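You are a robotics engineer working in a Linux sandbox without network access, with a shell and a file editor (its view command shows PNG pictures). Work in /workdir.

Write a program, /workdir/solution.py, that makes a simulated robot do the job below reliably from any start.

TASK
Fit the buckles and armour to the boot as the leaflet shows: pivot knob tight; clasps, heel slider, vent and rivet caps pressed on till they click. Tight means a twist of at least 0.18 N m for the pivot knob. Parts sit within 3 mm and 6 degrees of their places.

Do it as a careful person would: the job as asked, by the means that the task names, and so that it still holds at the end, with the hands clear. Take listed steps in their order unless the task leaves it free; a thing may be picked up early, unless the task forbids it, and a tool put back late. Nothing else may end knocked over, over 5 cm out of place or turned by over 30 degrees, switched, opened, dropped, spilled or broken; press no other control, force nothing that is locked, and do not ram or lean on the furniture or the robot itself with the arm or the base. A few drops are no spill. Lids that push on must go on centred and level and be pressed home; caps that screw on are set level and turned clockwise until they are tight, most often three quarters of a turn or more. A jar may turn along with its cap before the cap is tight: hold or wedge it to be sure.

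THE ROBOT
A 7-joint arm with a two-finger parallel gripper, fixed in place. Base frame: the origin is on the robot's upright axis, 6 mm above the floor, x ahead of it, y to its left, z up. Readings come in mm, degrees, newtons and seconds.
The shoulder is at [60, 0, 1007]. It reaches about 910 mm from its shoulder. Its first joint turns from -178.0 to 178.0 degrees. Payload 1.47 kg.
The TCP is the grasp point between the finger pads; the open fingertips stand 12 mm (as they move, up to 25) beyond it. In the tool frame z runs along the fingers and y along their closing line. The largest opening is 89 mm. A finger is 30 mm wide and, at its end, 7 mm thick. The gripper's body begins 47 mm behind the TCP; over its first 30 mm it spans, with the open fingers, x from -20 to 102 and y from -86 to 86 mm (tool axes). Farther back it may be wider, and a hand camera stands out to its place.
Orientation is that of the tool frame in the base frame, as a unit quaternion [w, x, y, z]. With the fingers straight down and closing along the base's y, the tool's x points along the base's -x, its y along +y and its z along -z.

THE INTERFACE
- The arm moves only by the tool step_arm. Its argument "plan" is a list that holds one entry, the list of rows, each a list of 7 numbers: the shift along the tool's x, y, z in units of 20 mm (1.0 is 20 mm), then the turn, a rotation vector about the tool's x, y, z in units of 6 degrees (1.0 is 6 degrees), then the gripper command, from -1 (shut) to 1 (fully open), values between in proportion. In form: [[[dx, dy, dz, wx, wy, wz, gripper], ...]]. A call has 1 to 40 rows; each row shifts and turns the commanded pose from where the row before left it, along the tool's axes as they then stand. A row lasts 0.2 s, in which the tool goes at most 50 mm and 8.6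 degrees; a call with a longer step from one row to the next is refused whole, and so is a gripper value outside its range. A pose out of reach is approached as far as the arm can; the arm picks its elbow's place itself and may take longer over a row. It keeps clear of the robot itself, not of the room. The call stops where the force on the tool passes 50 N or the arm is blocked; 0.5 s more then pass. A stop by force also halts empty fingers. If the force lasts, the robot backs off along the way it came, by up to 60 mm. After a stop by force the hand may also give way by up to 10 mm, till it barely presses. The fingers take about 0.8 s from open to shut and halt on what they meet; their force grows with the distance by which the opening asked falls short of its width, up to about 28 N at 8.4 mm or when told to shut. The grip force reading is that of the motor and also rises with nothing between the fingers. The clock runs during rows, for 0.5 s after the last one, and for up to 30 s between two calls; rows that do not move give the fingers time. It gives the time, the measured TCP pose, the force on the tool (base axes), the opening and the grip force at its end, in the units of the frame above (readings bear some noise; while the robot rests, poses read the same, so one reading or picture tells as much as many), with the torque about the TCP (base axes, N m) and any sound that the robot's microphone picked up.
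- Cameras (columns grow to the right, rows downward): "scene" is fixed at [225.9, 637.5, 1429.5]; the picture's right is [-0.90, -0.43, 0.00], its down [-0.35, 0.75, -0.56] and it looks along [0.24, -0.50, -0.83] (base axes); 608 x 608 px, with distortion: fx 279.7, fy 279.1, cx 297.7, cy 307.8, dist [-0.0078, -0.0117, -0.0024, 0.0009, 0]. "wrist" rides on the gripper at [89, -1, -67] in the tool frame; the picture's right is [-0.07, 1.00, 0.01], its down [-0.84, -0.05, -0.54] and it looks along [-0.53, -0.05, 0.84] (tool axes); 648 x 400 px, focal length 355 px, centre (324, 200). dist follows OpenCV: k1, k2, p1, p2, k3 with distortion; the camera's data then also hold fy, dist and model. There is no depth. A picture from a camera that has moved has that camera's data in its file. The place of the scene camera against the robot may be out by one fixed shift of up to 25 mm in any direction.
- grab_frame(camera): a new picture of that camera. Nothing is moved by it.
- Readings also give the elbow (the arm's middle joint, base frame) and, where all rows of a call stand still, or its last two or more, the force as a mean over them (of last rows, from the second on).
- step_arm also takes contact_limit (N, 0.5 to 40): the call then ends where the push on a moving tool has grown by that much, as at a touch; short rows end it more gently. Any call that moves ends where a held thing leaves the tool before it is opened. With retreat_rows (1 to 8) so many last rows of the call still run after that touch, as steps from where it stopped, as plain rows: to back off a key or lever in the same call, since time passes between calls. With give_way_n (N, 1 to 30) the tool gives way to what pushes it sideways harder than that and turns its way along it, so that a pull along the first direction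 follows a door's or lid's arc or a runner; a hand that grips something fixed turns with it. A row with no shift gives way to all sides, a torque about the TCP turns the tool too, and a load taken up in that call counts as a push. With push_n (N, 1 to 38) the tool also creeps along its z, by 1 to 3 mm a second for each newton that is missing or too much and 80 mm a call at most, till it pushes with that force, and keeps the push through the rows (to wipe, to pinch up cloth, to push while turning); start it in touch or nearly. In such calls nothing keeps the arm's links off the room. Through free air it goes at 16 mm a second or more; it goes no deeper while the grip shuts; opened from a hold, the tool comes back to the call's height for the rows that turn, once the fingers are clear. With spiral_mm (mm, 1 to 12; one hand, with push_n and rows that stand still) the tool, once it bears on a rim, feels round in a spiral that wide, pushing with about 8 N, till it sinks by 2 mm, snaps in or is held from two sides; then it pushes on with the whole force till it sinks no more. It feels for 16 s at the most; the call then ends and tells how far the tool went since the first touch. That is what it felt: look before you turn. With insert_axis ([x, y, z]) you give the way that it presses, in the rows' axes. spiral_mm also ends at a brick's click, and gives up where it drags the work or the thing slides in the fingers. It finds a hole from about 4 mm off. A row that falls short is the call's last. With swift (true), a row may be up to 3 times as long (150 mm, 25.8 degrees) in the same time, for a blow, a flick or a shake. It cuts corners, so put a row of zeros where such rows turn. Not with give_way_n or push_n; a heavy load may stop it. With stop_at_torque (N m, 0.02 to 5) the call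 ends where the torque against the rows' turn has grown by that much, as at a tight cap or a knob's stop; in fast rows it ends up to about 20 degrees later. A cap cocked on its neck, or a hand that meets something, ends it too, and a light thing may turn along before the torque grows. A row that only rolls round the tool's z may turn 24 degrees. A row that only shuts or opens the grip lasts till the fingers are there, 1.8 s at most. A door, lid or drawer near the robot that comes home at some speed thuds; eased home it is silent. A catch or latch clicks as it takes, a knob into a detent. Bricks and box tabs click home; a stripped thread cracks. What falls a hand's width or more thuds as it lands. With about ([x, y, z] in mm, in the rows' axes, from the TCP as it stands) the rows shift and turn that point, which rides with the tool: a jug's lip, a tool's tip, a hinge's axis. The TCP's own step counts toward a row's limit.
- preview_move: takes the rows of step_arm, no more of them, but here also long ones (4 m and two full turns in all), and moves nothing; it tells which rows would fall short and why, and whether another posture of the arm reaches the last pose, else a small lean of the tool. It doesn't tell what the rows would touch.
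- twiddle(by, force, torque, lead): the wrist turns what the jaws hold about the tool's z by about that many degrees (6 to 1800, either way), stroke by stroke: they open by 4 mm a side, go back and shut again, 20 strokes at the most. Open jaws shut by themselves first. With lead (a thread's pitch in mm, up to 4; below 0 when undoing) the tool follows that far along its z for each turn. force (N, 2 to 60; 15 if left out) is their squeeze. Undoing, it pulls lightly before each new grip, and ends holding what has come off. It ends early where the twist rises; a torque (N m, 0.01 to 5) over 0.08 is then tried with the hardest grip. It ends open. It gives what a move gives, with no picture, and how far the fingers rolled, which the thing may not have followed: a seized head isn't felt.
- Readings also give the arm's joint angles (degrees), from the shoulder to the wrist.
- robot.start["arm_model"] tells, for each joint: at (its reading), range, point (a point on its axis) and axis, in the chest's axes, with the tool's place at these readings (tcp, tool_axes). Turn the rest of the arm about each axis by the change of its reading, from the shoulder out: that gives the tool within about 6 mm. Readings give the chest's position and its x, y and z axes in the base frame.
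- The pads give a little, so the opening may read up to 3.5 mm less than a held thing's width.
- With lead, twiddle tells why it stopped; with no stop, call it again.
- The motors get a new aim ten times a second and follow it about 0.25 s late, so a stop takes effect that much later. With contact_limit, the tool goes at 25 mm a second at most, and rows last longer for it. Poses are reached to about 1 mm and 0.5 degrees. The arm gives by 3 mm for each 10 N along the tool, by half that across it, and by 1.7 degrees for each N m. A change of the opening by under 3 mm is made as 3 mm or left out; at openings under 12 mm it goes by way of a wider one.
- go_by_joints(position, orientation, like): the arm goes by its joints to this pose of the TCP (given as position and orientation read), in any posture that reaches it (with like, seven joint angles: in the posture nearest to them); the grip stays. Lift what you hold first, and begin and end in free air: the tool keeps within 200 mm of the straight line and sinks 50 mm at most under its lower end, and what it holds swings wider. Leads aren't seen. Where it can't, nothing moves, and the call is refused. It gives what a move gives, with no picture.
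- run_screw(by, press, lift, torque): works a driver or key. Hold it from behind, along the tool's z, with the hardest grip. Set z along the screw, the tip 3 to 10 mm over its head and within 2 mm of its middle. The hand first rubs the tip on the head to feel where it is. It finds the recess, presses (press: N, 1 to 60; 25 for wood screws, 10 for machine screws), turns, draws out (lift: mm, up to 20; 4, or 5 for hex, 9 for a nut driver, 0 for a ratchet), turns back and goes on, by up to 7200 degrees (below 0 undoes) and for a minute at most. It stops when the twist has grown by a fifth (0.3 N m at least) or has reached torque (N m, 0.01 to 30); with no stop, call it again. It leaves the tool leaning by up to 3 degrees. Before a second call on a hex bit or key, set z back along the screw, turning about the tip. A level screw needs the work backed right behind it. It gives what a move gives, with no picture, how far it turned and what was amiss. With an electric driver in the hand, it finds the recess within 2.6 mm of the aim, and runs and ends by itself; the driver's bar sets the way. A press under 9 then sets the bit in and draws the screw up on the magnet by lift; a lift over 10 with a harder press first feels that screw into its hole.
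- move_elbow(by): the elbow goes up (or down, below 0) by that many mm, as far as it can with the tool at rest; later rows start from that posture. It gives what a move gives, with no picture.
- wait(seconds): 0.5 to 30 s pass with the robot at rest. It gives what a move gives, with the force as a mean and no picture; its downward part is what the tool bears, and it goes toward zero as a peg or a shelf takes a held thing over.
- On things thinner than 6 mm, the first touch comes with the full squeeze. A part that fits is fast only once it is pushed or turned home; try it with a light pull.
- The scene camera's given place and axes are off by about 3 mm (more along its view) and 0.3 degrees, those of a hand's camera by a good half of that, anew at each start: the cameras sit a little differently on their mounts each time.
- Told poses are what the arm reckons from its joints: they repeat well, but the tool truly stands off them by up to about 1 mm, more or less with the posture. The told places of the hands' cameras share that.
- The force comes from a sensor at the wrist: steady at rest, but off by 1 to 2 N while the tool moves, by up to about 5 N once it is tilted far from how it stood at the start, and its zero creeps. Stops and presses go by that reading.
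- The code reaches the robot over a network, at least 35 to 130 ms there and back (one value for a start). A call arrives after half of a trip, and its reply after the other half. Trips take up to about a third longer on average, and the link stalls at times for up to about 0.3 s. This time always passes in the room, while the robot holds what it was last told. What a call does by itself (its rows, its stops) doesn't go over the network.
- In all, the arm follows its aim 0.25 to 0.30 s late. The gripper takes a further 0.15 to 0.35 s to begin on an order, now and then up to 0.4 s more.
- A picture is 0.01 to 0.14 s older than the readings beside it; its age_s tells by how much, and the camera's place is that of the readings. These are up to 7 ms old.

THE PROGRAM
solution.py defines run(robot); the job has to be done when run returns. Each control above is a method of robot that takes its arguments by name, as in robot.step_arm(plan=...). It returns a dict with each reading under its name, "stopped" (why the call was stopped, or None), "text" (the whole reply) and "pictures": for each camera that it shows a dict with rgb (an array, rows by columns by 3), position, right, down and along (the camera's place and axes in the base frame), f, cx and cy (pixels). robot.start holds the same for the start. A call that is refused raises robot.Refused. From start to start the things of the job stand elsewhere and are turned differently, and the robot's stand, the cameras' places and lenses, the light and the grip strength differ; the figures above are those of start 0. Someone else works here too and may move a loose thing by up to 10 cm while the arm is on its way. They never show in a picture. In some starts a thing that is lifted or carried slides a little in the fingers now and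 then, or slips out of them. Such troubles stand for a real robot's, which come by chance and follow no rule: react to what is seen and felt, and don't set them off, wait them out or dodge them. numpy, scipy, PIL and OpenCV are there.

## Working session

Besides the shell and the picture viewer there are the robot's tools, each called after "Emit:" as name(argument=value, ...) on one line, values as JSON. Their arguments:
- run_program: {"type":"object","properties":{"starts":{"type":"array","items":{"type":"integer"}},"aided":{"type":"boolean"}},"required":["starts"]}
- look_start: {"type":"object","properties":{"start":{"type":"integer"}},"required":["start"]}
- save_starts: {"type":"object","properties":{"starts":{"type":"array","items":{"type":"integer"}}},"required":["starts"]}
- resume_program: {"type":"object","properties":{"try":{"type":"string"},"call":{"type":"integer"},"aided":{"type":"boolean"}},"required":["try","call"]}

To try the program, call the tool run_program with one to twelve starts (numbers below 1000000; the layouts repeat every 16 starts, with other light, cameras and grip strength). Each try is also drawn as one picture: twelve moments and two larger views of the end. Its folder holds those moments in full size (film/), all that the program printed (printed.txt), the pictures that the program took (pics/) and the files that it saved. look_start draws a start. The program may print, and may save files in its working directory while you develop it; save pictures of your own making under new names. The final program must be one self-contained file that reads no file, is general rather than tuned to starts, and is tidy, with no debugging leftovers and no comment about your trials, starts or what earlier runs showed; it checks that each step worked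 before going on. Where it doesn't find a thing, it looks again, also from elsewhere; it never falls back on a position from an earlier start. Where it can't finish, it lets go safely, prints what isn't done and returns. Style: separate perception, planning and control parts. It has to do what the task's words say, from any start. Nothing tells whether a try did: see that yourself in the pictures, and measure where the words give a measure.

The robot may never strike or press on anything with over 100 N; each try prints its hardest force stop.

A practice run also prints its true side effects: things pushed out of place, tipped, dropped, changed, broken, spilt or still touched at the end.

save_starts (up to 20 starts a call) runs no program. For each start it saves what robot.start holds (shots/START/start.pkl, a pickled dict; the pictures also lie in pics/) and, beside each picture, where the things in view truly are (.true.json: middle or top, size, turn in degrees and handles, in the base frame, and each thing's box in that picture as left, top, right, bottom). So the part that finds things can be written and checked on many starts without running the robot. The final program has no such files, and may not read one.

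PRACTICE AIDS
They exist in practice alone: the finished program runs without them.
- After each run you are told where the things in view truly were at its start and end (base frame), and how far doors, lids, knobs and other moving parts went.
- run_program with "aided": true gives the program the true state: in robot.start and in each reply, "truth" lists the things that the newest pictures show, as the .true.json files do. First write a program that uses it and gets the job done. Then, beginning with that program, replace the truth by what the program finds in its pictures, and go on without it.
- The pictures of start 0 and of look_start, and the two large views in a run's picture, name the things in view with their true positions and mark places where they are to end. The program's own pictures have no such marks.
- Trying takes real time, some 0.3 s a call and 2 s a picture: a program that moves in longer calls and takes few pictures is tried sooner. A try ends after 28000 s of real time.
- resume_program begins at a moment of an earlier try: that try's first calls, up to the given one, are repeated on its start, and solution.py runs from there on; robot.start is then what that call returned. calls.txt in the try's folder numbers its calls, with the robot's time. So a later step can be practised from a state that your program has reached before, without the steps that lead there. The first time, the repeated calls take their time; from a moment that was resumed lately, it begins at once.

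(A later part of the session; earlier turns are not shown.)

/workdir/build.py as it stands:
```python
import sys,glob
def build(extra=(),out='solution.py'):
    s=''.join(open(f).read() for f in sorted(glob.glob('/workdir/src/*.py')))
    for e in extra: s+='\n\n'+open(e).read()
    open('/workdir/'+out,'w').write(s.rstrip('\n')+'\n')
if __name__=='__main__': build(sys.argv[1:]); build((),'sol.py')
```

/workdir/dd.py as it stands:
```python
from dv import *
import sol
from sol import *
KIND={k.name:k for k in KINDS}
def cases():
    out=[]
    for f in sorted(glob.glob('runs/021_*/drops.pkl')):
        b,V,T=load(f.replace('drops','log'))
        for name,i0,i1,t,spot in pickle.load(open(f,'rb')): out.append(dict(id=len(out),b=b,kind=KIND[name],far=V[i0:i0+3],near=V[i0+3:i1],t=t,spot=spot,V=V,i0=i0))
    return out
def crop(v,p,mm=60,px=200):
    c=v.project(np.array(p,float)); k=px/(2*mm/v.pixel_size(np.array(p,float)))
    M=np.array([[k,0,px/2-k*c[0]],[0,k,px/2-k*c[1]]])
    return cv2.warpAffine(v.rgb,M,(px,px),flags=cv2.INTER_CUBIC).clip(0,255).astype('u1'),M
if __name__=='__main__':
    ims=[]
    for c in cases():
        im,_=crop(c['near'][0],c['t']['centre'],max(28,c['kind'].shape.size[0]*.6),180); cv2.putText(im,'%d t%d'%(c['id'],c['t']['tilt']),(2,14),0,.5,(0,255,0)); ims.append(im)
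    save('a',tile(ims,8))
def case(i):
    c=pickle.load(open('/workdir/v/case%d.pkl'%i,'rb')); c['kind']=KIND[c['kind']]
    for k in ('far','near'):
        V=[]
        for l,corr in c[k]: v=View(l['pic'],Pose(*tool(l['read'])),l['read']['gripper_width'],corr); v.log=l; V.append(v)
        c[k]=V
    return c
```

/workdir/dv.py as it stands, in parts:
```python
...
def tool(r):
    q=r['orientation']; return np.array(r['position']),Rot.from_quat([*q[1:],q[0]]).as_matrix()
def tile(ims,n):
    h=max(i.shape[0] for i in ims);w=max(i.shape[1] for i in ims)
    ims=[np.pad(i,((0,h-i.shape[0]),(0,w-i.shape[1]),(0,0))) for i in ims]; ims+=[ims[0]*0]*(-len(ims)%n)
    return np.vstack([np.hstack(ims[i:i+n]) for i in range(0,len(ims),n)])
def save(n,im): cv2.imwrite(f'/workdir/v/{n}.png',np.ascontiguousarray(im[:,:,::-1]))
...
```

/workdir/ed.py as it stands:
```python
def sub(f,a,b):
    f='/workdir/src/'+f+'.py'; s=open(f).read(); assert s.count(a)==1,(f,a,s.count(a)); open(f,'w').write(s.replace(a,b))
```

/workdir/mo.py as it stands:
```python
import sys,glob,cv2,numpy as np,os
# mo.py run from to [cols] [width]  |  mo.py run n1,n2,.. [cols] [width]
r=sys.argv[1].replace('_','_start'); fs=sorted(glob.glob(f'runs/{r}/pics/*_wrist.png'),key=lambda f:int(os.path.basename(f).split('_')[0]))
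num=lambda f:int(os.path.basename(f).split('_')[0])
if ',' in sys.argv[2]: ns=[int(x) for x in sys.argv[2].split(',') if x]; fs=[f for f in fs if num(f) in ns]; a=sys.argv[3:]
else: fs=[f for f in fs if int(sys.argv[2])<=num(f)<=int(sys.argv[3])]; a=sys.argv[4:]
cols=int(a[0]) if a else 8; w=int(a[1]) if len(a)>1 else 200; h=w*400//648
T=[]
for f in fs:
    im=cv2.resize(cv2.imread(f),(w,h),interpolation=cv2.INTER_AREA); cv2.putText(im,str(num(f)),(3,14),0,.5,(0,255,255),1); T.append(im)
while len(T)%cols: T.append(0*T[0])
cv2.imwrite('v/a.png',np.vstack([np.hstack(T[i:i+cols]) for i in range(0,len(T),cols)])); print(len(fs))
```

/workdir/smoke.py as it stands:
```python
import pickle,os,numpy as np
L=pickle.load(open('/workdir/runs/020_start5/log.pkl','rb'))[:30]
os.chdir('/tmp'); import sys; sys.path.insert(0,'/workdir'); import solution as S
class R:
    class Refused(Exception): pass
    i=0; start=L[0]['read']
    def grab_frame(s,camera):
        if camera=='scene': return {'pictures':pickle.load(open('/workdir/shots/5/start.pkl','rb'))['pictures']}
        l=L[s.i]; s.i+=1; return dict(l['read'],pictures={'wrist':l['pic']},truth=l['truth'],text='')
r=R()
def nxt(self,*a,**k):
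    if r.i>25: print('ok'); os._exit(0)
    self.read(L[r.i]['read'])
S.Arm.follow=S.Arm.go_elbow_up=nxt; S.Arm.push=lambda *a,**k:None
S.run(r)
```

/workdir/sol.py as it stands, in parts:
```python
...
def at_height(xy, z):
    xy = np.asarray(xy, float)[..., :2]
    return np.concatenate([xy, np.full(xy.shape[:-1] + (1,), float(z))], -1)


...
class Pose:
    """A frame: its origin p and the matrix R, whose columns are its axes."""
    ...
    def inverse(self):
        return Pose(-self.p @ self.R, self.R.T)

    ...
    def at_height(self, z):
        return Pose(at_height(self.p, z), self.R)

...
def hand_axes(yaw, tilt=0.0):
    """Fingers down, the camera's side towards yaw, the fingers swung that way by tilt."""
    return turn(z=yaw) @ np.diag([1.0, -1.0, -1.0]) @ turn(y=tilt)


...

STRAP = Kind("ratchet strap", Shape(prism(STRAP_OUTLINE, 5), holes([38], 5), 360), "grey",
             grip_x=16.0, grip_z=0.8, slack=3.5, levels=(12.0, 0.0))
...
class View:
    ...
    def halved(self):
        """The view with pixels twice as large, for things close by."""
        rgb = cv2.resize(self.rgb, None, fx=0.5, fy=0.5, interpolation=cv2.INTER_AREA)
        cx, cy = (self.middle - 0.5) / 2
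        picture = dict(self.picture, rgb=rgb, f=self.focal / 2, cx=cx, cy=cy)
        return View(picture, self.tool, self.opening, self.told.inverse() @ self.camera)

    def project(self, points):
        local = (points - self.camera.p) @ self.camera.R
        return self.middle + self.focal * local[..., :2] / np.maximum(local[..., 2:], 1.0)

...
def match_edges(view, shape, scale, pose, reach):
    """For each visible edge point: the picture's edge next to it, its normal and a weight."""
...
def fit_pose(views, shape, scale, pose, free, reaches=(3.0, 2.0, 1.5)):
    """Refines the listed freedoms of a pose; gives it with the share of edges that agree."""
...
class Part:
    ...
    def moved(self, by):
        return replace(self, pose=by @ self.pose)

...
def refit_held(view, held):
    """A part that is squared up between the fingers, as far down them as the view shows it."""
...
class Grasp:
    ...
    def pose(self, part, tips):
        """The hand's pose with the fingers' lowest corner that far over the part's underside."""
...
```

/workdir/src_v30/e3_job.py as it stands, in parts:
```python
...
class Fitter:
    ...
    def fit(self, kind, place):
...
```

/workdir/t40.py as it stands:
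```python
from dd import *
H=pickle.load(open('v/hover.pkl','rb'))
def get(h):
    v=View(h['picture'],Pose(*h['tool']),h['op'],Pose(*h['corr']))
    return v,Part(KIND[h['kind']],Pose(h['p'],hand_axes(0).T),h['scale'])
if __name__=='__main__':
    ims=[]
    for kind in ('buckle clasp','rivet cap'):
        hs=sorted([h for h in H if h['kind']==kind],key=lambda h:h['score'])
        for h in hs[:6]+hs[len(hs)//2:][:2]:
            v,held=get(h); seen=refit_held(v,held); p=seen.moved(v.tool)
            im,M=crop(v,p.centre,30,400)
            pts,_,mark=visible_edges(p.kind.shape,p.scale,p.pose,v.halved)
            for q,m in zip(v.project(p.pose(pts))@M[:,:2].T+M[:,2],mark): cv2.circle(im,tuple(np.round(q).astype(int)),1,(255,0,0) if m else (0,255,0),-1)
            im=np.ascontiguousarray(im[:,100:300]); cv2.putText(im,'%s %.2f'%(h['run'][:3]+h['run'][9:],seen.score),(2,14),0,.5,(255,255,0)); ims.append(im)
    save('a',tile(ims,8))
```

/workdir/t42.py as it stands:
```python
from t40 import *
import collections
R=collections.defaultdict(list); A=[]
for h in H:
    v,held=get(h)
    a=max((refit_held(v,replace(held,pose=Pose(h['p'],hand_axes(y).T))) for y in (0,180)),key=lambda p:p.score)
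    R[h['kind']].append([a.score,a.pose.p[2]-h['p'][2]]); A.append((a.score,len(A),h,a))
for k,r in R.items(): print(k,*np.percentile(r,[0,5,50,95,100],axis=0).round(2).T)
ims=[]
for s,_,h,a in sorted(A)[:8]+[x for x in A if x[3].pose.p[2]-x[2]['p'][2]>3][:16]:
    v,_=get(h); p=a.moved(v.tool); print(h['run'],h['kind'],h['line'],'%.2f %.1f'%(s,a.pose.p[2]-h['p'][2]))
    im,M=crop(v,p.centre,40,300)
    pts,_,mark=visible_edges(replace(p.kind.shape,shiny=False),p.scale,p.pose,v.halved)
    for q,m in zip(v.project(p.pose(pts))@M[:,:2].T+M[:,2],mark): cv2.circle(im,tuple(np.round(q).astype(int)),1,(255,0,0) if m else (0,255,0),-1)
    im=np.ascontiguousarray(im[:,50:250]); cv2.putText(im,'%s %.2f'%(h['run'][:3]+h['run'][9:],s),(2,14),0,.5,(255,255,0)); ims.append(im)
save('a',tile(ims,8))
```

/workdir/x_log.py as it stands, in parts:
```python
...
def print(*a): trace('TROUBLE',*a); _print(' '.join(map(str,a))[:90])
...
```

View /workdir/v/a.png

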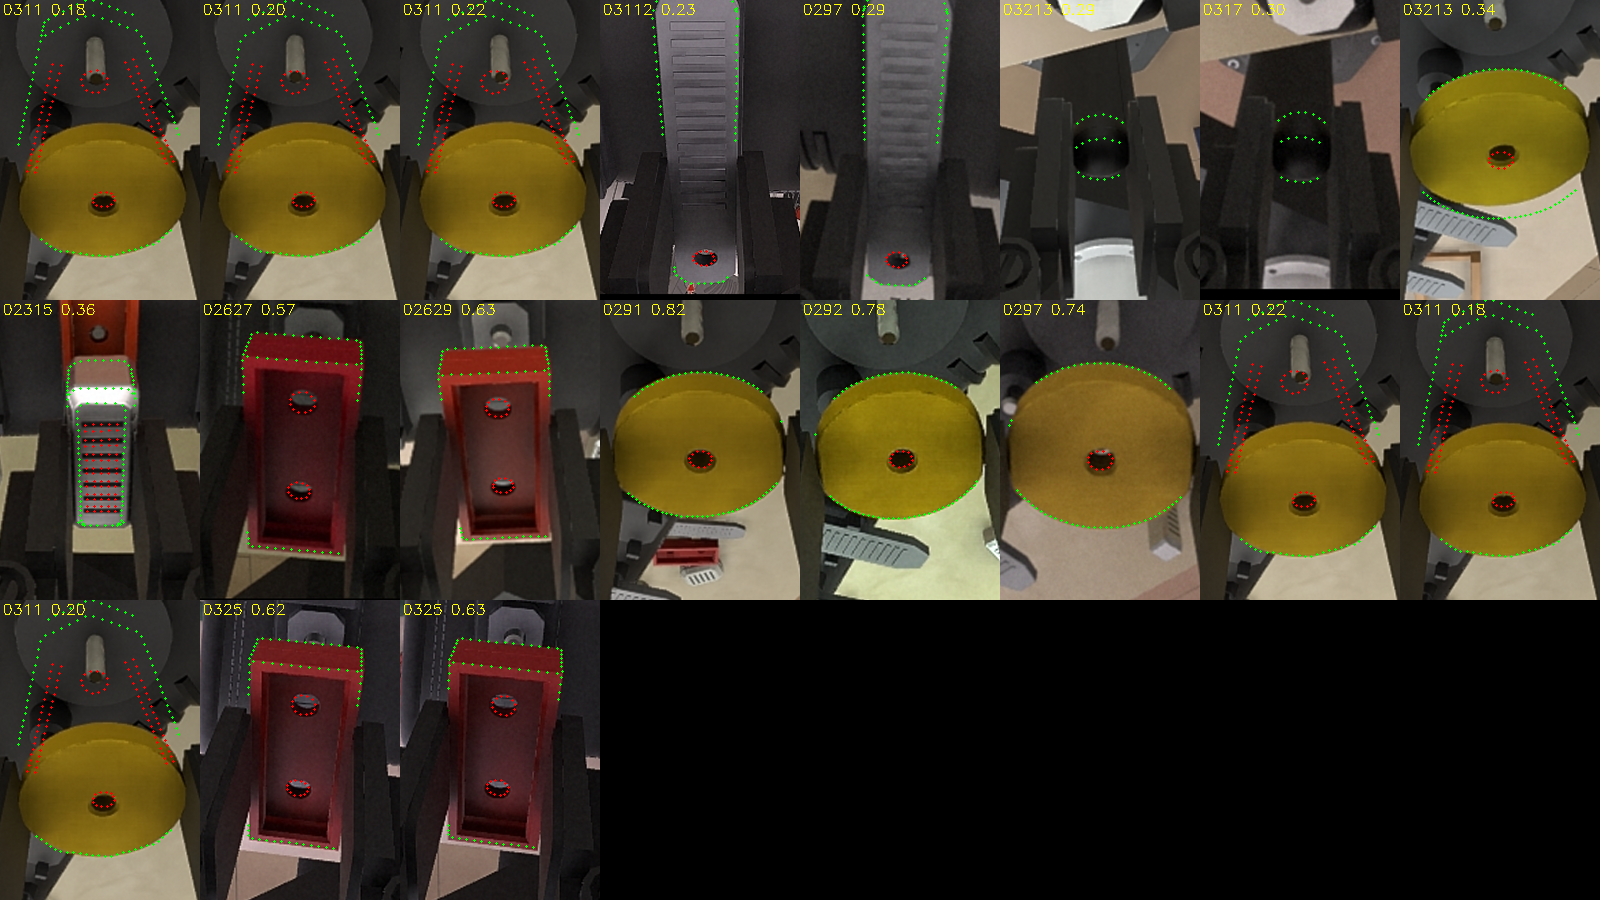

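```bash
cd /workdir && cat > t43.py <<'E'
from t40 import *
ims=[]
for h in sorted([h for h in H if h['kind']=='ratchet strap'],key=lambda h:h['score'])[:5]:
    v,held=get(h)
    a=max((refit_held(v,replace(held,pose=Pose(h['p'],hand_axes(y).T))) for y in (0,180)),key=lambda p:p.score); p=a.moved(v.tool)
    pts,found,nor,w,mark=match_edges(v.halved,p.kind.shape,p.scale,p.pose,1.5)
    miss=((v.halved.project(p.pose(pts))-found)*nor).sum(1)
    print(h['run'],round(a.score,2),'mark',w[mark].round(1),miss[mark].round(1),'outline',w[~mark].mean().round(2),miss[~mark][::5].round(1))
    im=np.ascontiguousarray(cv2.resize(v.rgb,None,fx=2,fy=2).astype('u1'))
    for q,m in zip(v.project(p.pose(pts))*2+.5,mark): cv2.circle(im,tuple(np.round(q).astype(int)),1,(255,0,0) if m else (0,255,0),-1)
    ims.append(im[:,490:810])
save('a',tile(ims,5))
E
python3 t43.py
```

```text
031_start1 0.51 mark [0.8 0.9 0.9 0.9 0.8 0.8 0.8 0.8 0.9 0.9 0.8 0.8] [-0.5  1.5 -0.5 -0.1  0.3  0.6  0.4 -0.1 -0.7 -1.5 -0.8 -0.6] outline 0.5 [ 0.2 -1.8  0.8  1.7  0.2 -1.4  0.2  1.7 -0.2  0.4  0.1]
031_start12 0.23 mark [1. 1. 0. 0. 1. 0. 0. 1. 1. 1. 1. 1.] [-0.2 -0.6 -1.7 -1.7  0.9  1.7  1.7  1.1  1.1  1.1  0.5  0.2] outline 0.19 [-0.2 -1.7 -1.8 -1.7 -1.8  1.7 -1.5  1.7  1.7  1.7  1.7  1.7  0.6  0.1]
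032_start13 0.6 mark [0.9 0.9 0.9 0.9 0.9 0.9 0.9 0.9 1.  1.  1.  1. ] [-0.6 -0.6 -0.5 -0.4 -0.1 -0.1 -0.1 -0.2 -0.6 -0.5 -0.3 -0.4] outline 0.6 [-1.5 -0.   1.7 -1.5  1.8  1.7  0.1  0.2 -1.7 -0.8  0.8  0.1]
029_start7 0.29 mark [1.  1.  0.  0.9 0.  0.  0.  0.  0.  1.  1.  1. ] [-0.5 -0.9 -1.7 -0.8  1.7  1.7  1.7  1.7  1.7  0.8  0.3 -0.1] outline 0.33 [-0.4 -1.7 -1.7 -1.7 -1.8 -1.7 -1.7  1.7  1.7  1.7  0.9  0.8  0.6 -0.1]
031_start7 0.45 mark [1.  1.  1.  1.  0.9 0.  0.9 0.9 0.9 1.  1.  1. ] [-0.3 -0.6 -1.1 -0.7  0.8  1.7  1.4  0.6  0.7  0.5  0.2 -0.1] outline 0.44 [-0.2 -1.7 -1.7 -1.7 -1.7 -1.8 -1.7  0.4  1.7  1.3  1.1  0.9  0.8  0.2]
```

View /workdir/v/a.png

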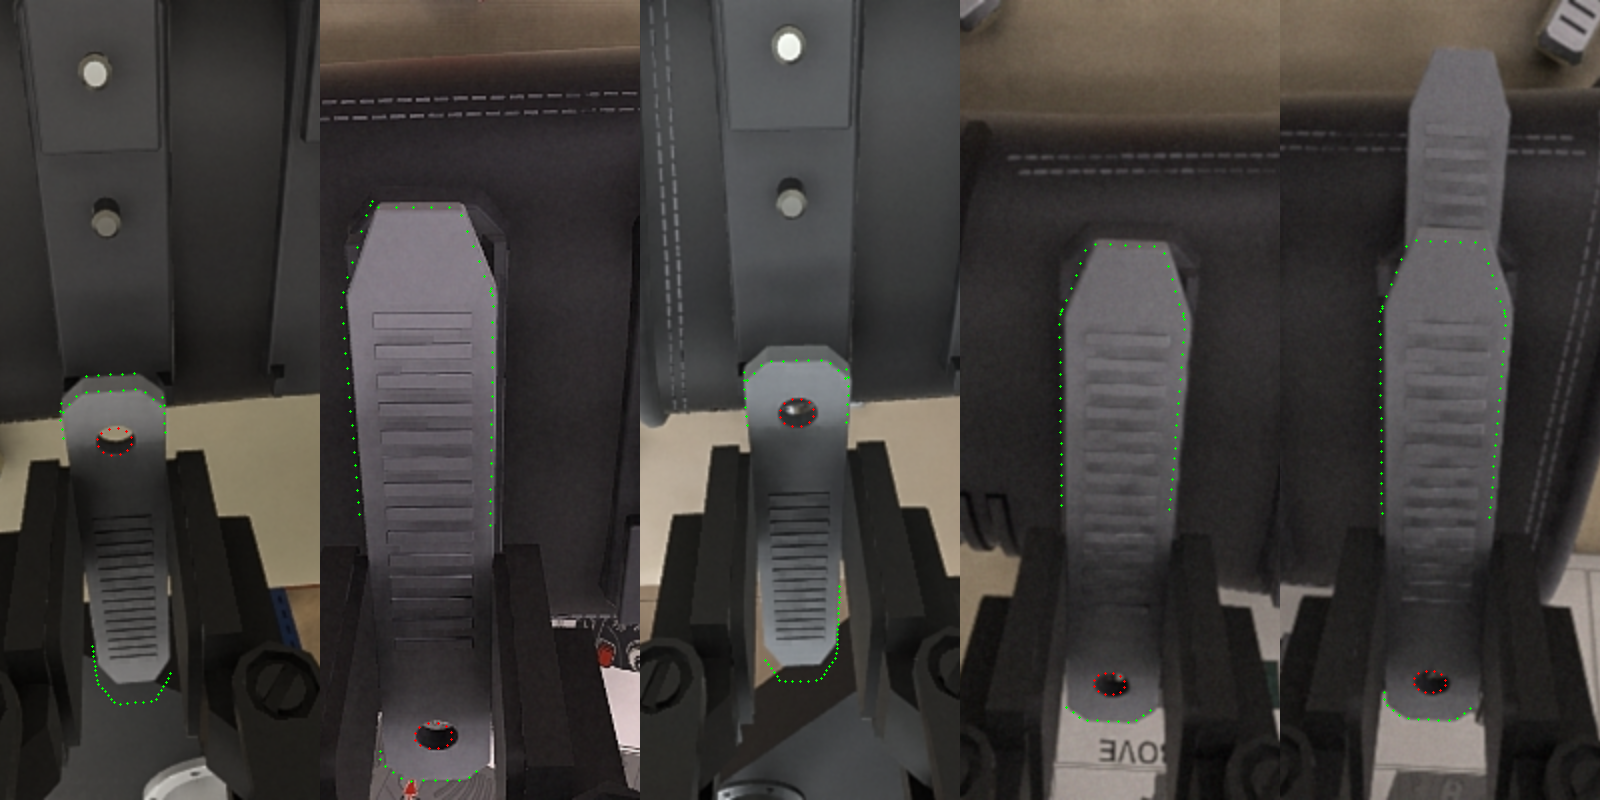

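```bash
cd /workdir && python3 - <<'E'
from ed import sub
sub('c3_parts','''    pose, score = max((fit_pose(views, shape, held.scale, guess, [2]) for guess in (taken, slid)),
                      key=lambda fit: fit[1])
    return replace(held, pose=view.tool.inverse() @ pose, score=score)
''','''    pose, score = max((fit_pose(views, shape, held.scale, guess, [1, 2]) for guess in (taken, slid)),
                      key=lambda fit: fit[1])
    return replace(held, pose=held.pose.at_height(view.tool.inverse()(pose.p)[2]), score=score)
''')
sub('e3_job','1.0 < seen.pose.p[2] - held.pose.p[2] < 5.0:','1.0 < seen.pose.p[2] - held.pose.p[2] < 8.0:')
E
python3 build.py; python3 t42.py
```

```text
ratchet strap [0.51 0.56 0.73 0.86 0.9 ] [-1.98 -0.85 -0.06  1.25  2.65]
buckle frame [0.52 0.55 0.64 0.71 0.76] [-1.57 -1.05 -0.29  1.48  6.71]
buckle clasp [0.49 0.54 0.64 0.69 0.72] [-1.61 -1.06 -0.16  0.91  4.81]
ankle pad [0.4  0.61 0.78 0.86 0.88] [-0.54 -0.3   0.16  5.75  6.38]
ankle guard [0.18 0.21 0.81 0.86 0.89] [-1.28 -0.95 -0.11  3.2   3.87]
pivot knob [0.72 0.73 0.79 0.87 0.87] [-0.92 -0.78 -0.43  0.46  1.45]
air vent [0.6  0.6  0.73 0.78 0.79] [-0.52 -0.51 -0.09  1.05  1.41]
heel slider [0.58 0.61 0.7  0.79 0.8 ] [-1.16 -1.03  0.38  0.91  0.96]
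toe slider [0.64 0.71 0.8  0.87 0.88] [-1.82 -0.81  0.    1.12  2.47]
rivet cap [0.33 0.35 0.5  0.66 0.69] [-1.71 -1.52 -0.52  0.08  2.21]
031_start1 ankle guard hover 0.82 [ 0.28 -0.   23.97] 0.08 T [ 1.2 -0.6 -1.6] tilt 1 0.18 3.1
031_start1 ankle guard hover 0.83 [-0.17 -0.   24.47] 0.88 T [ 0.7 -0.6 -1.1] tilt 1 0.20 3.9
031_start1 ankle guard hover 0.84 [-0.23  0.   24.47] 0.32 T [ 1.1 -0.3 -1.7] tilt 1 0.22 3.3
026_start29 rivet cap hover 0.36 [-0.24  0.   27.89] -0.3 T [ 0.9 -0.7 -1.1] tilt 0 0.33 -0.1
032_start13 rivet cap hover 0.26 [ 0.09  0.   26.57] 4.57 T [ 0.6 -0.8 -1. ] tilt 0 0.34 2.2
031_start7 rivet cap hover 0.3 [ 0.17 -0.   27.93] -1.64 T [ 1.3  0.1 -0.9] tilt 0 0.34 -1.7
032_start3 rivet cap hover 0.4 [ 0.4  -0.   27.18] -0.11 T none 0.39 -0.2
032_start13 ankle pad hover 0.3 [ 0.35 -0.   23.87] 1.13 T [ 0.1  0.1 -0.1] tilt 173 0.40 0.2
023_start15 buckle clasp hover 0.14 [-0.19 -0.   32.48] 0.06 T [ 4.5  0.2 -0.7] tilt 0 0.50 4.8
026_start27 buckle frame hover 0.57 [ 0.35 -0.   26.63] 4.63 T [0.6 1.1 4.4] tilt 0 0.60 4.6
026_start29 buckle frame hover 0.64 [ 0.46  0.   27.19] 3.47 T [0.4 0.  2.7] tilt 0 0.65 3.4
029_start1 ankle pad hover 0.82 [-0.4  -0.   23.59] 6.34 T [ 1.7 -0.8  3.6] tilt 178 0.83 6.4
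029_start2 ankle pad hover 0.78 [ 0.52  0.   23.8 ] 5.67 T [0.6 0.4 2.5] tilt 179 0.76 5.6
029_start7 ankle pad hover 0.74 [-0.72 -0.   25.8 ] 6.0 T [2.2 0.3 1.7] tilt 180 0.76 6.0
031_start1 ankle guard hover 0.84 [-0.23  0.   24.47] 0.32 T [ 1.1 -0.3 -1.7] tilt 1 0.22 3.3
031_start1 ankle guard hover 0.82 [ 0.28 -0.   23.97] 0.08 T [ 1.2 -0.6 -1.6] tilt 1 0.18 3.1
031_start1 ankle guard hover 0.83 [-0.17 -0.   24.47] 0.88 T [ 0.7 -0.6 -1.1] tilt 1 0.20 3.9
032_start5 buckle frame hover 0.62 [-0.13  0.   26.02] 6.76 T [0.2 0.6 7.4] tilt 1 0.68 6.7
032_start5 buckle frame hover 0.63 [ 0.07  0.   26.23] 3.53 T [0.3 0.7 3.6] tilt 0 0.65 3.5
```

```bash
cd /workdir && python3 mo.py 033_107 120 270
```

```text
29
```

View /workdir/v/a.png

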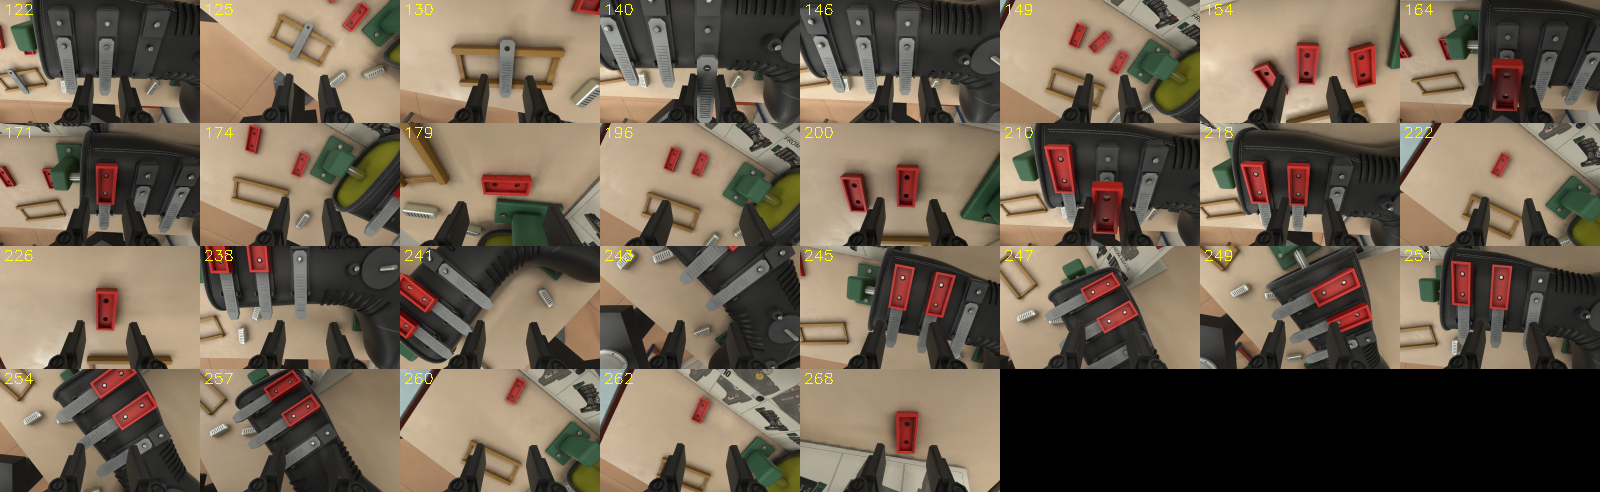

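```bash
cd /workdir && python3 mo.py 033_100 26 45 4 400; cp v/a.png v/b.png; python3 - <<'E'
import cv2,numpy as np,glob
T=[cv2.imread(f) for f in sorted(glob.glob('runs/033_*/pics/000_scene.png'))]
cv2.imwrite('v/c.png',np.vstack([np.hstack([cv2.resize(t,(400,400)) for t in T[i:i+4]]) for i in (0,4)]))
E
```

```text
7
```

View /workdir/v/b.png

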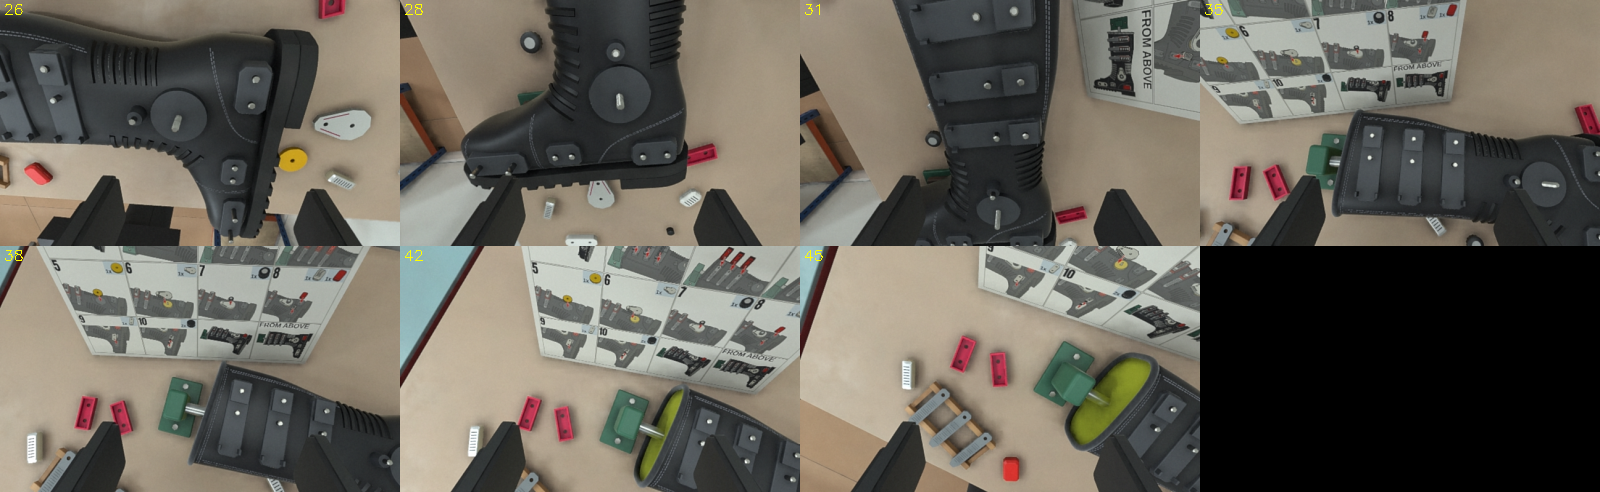

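```bash
cd /workdir && python3 build.py && python3 -u smoke.py
```

```text
ratchet strap: it has shifted in the fingers
ok
```

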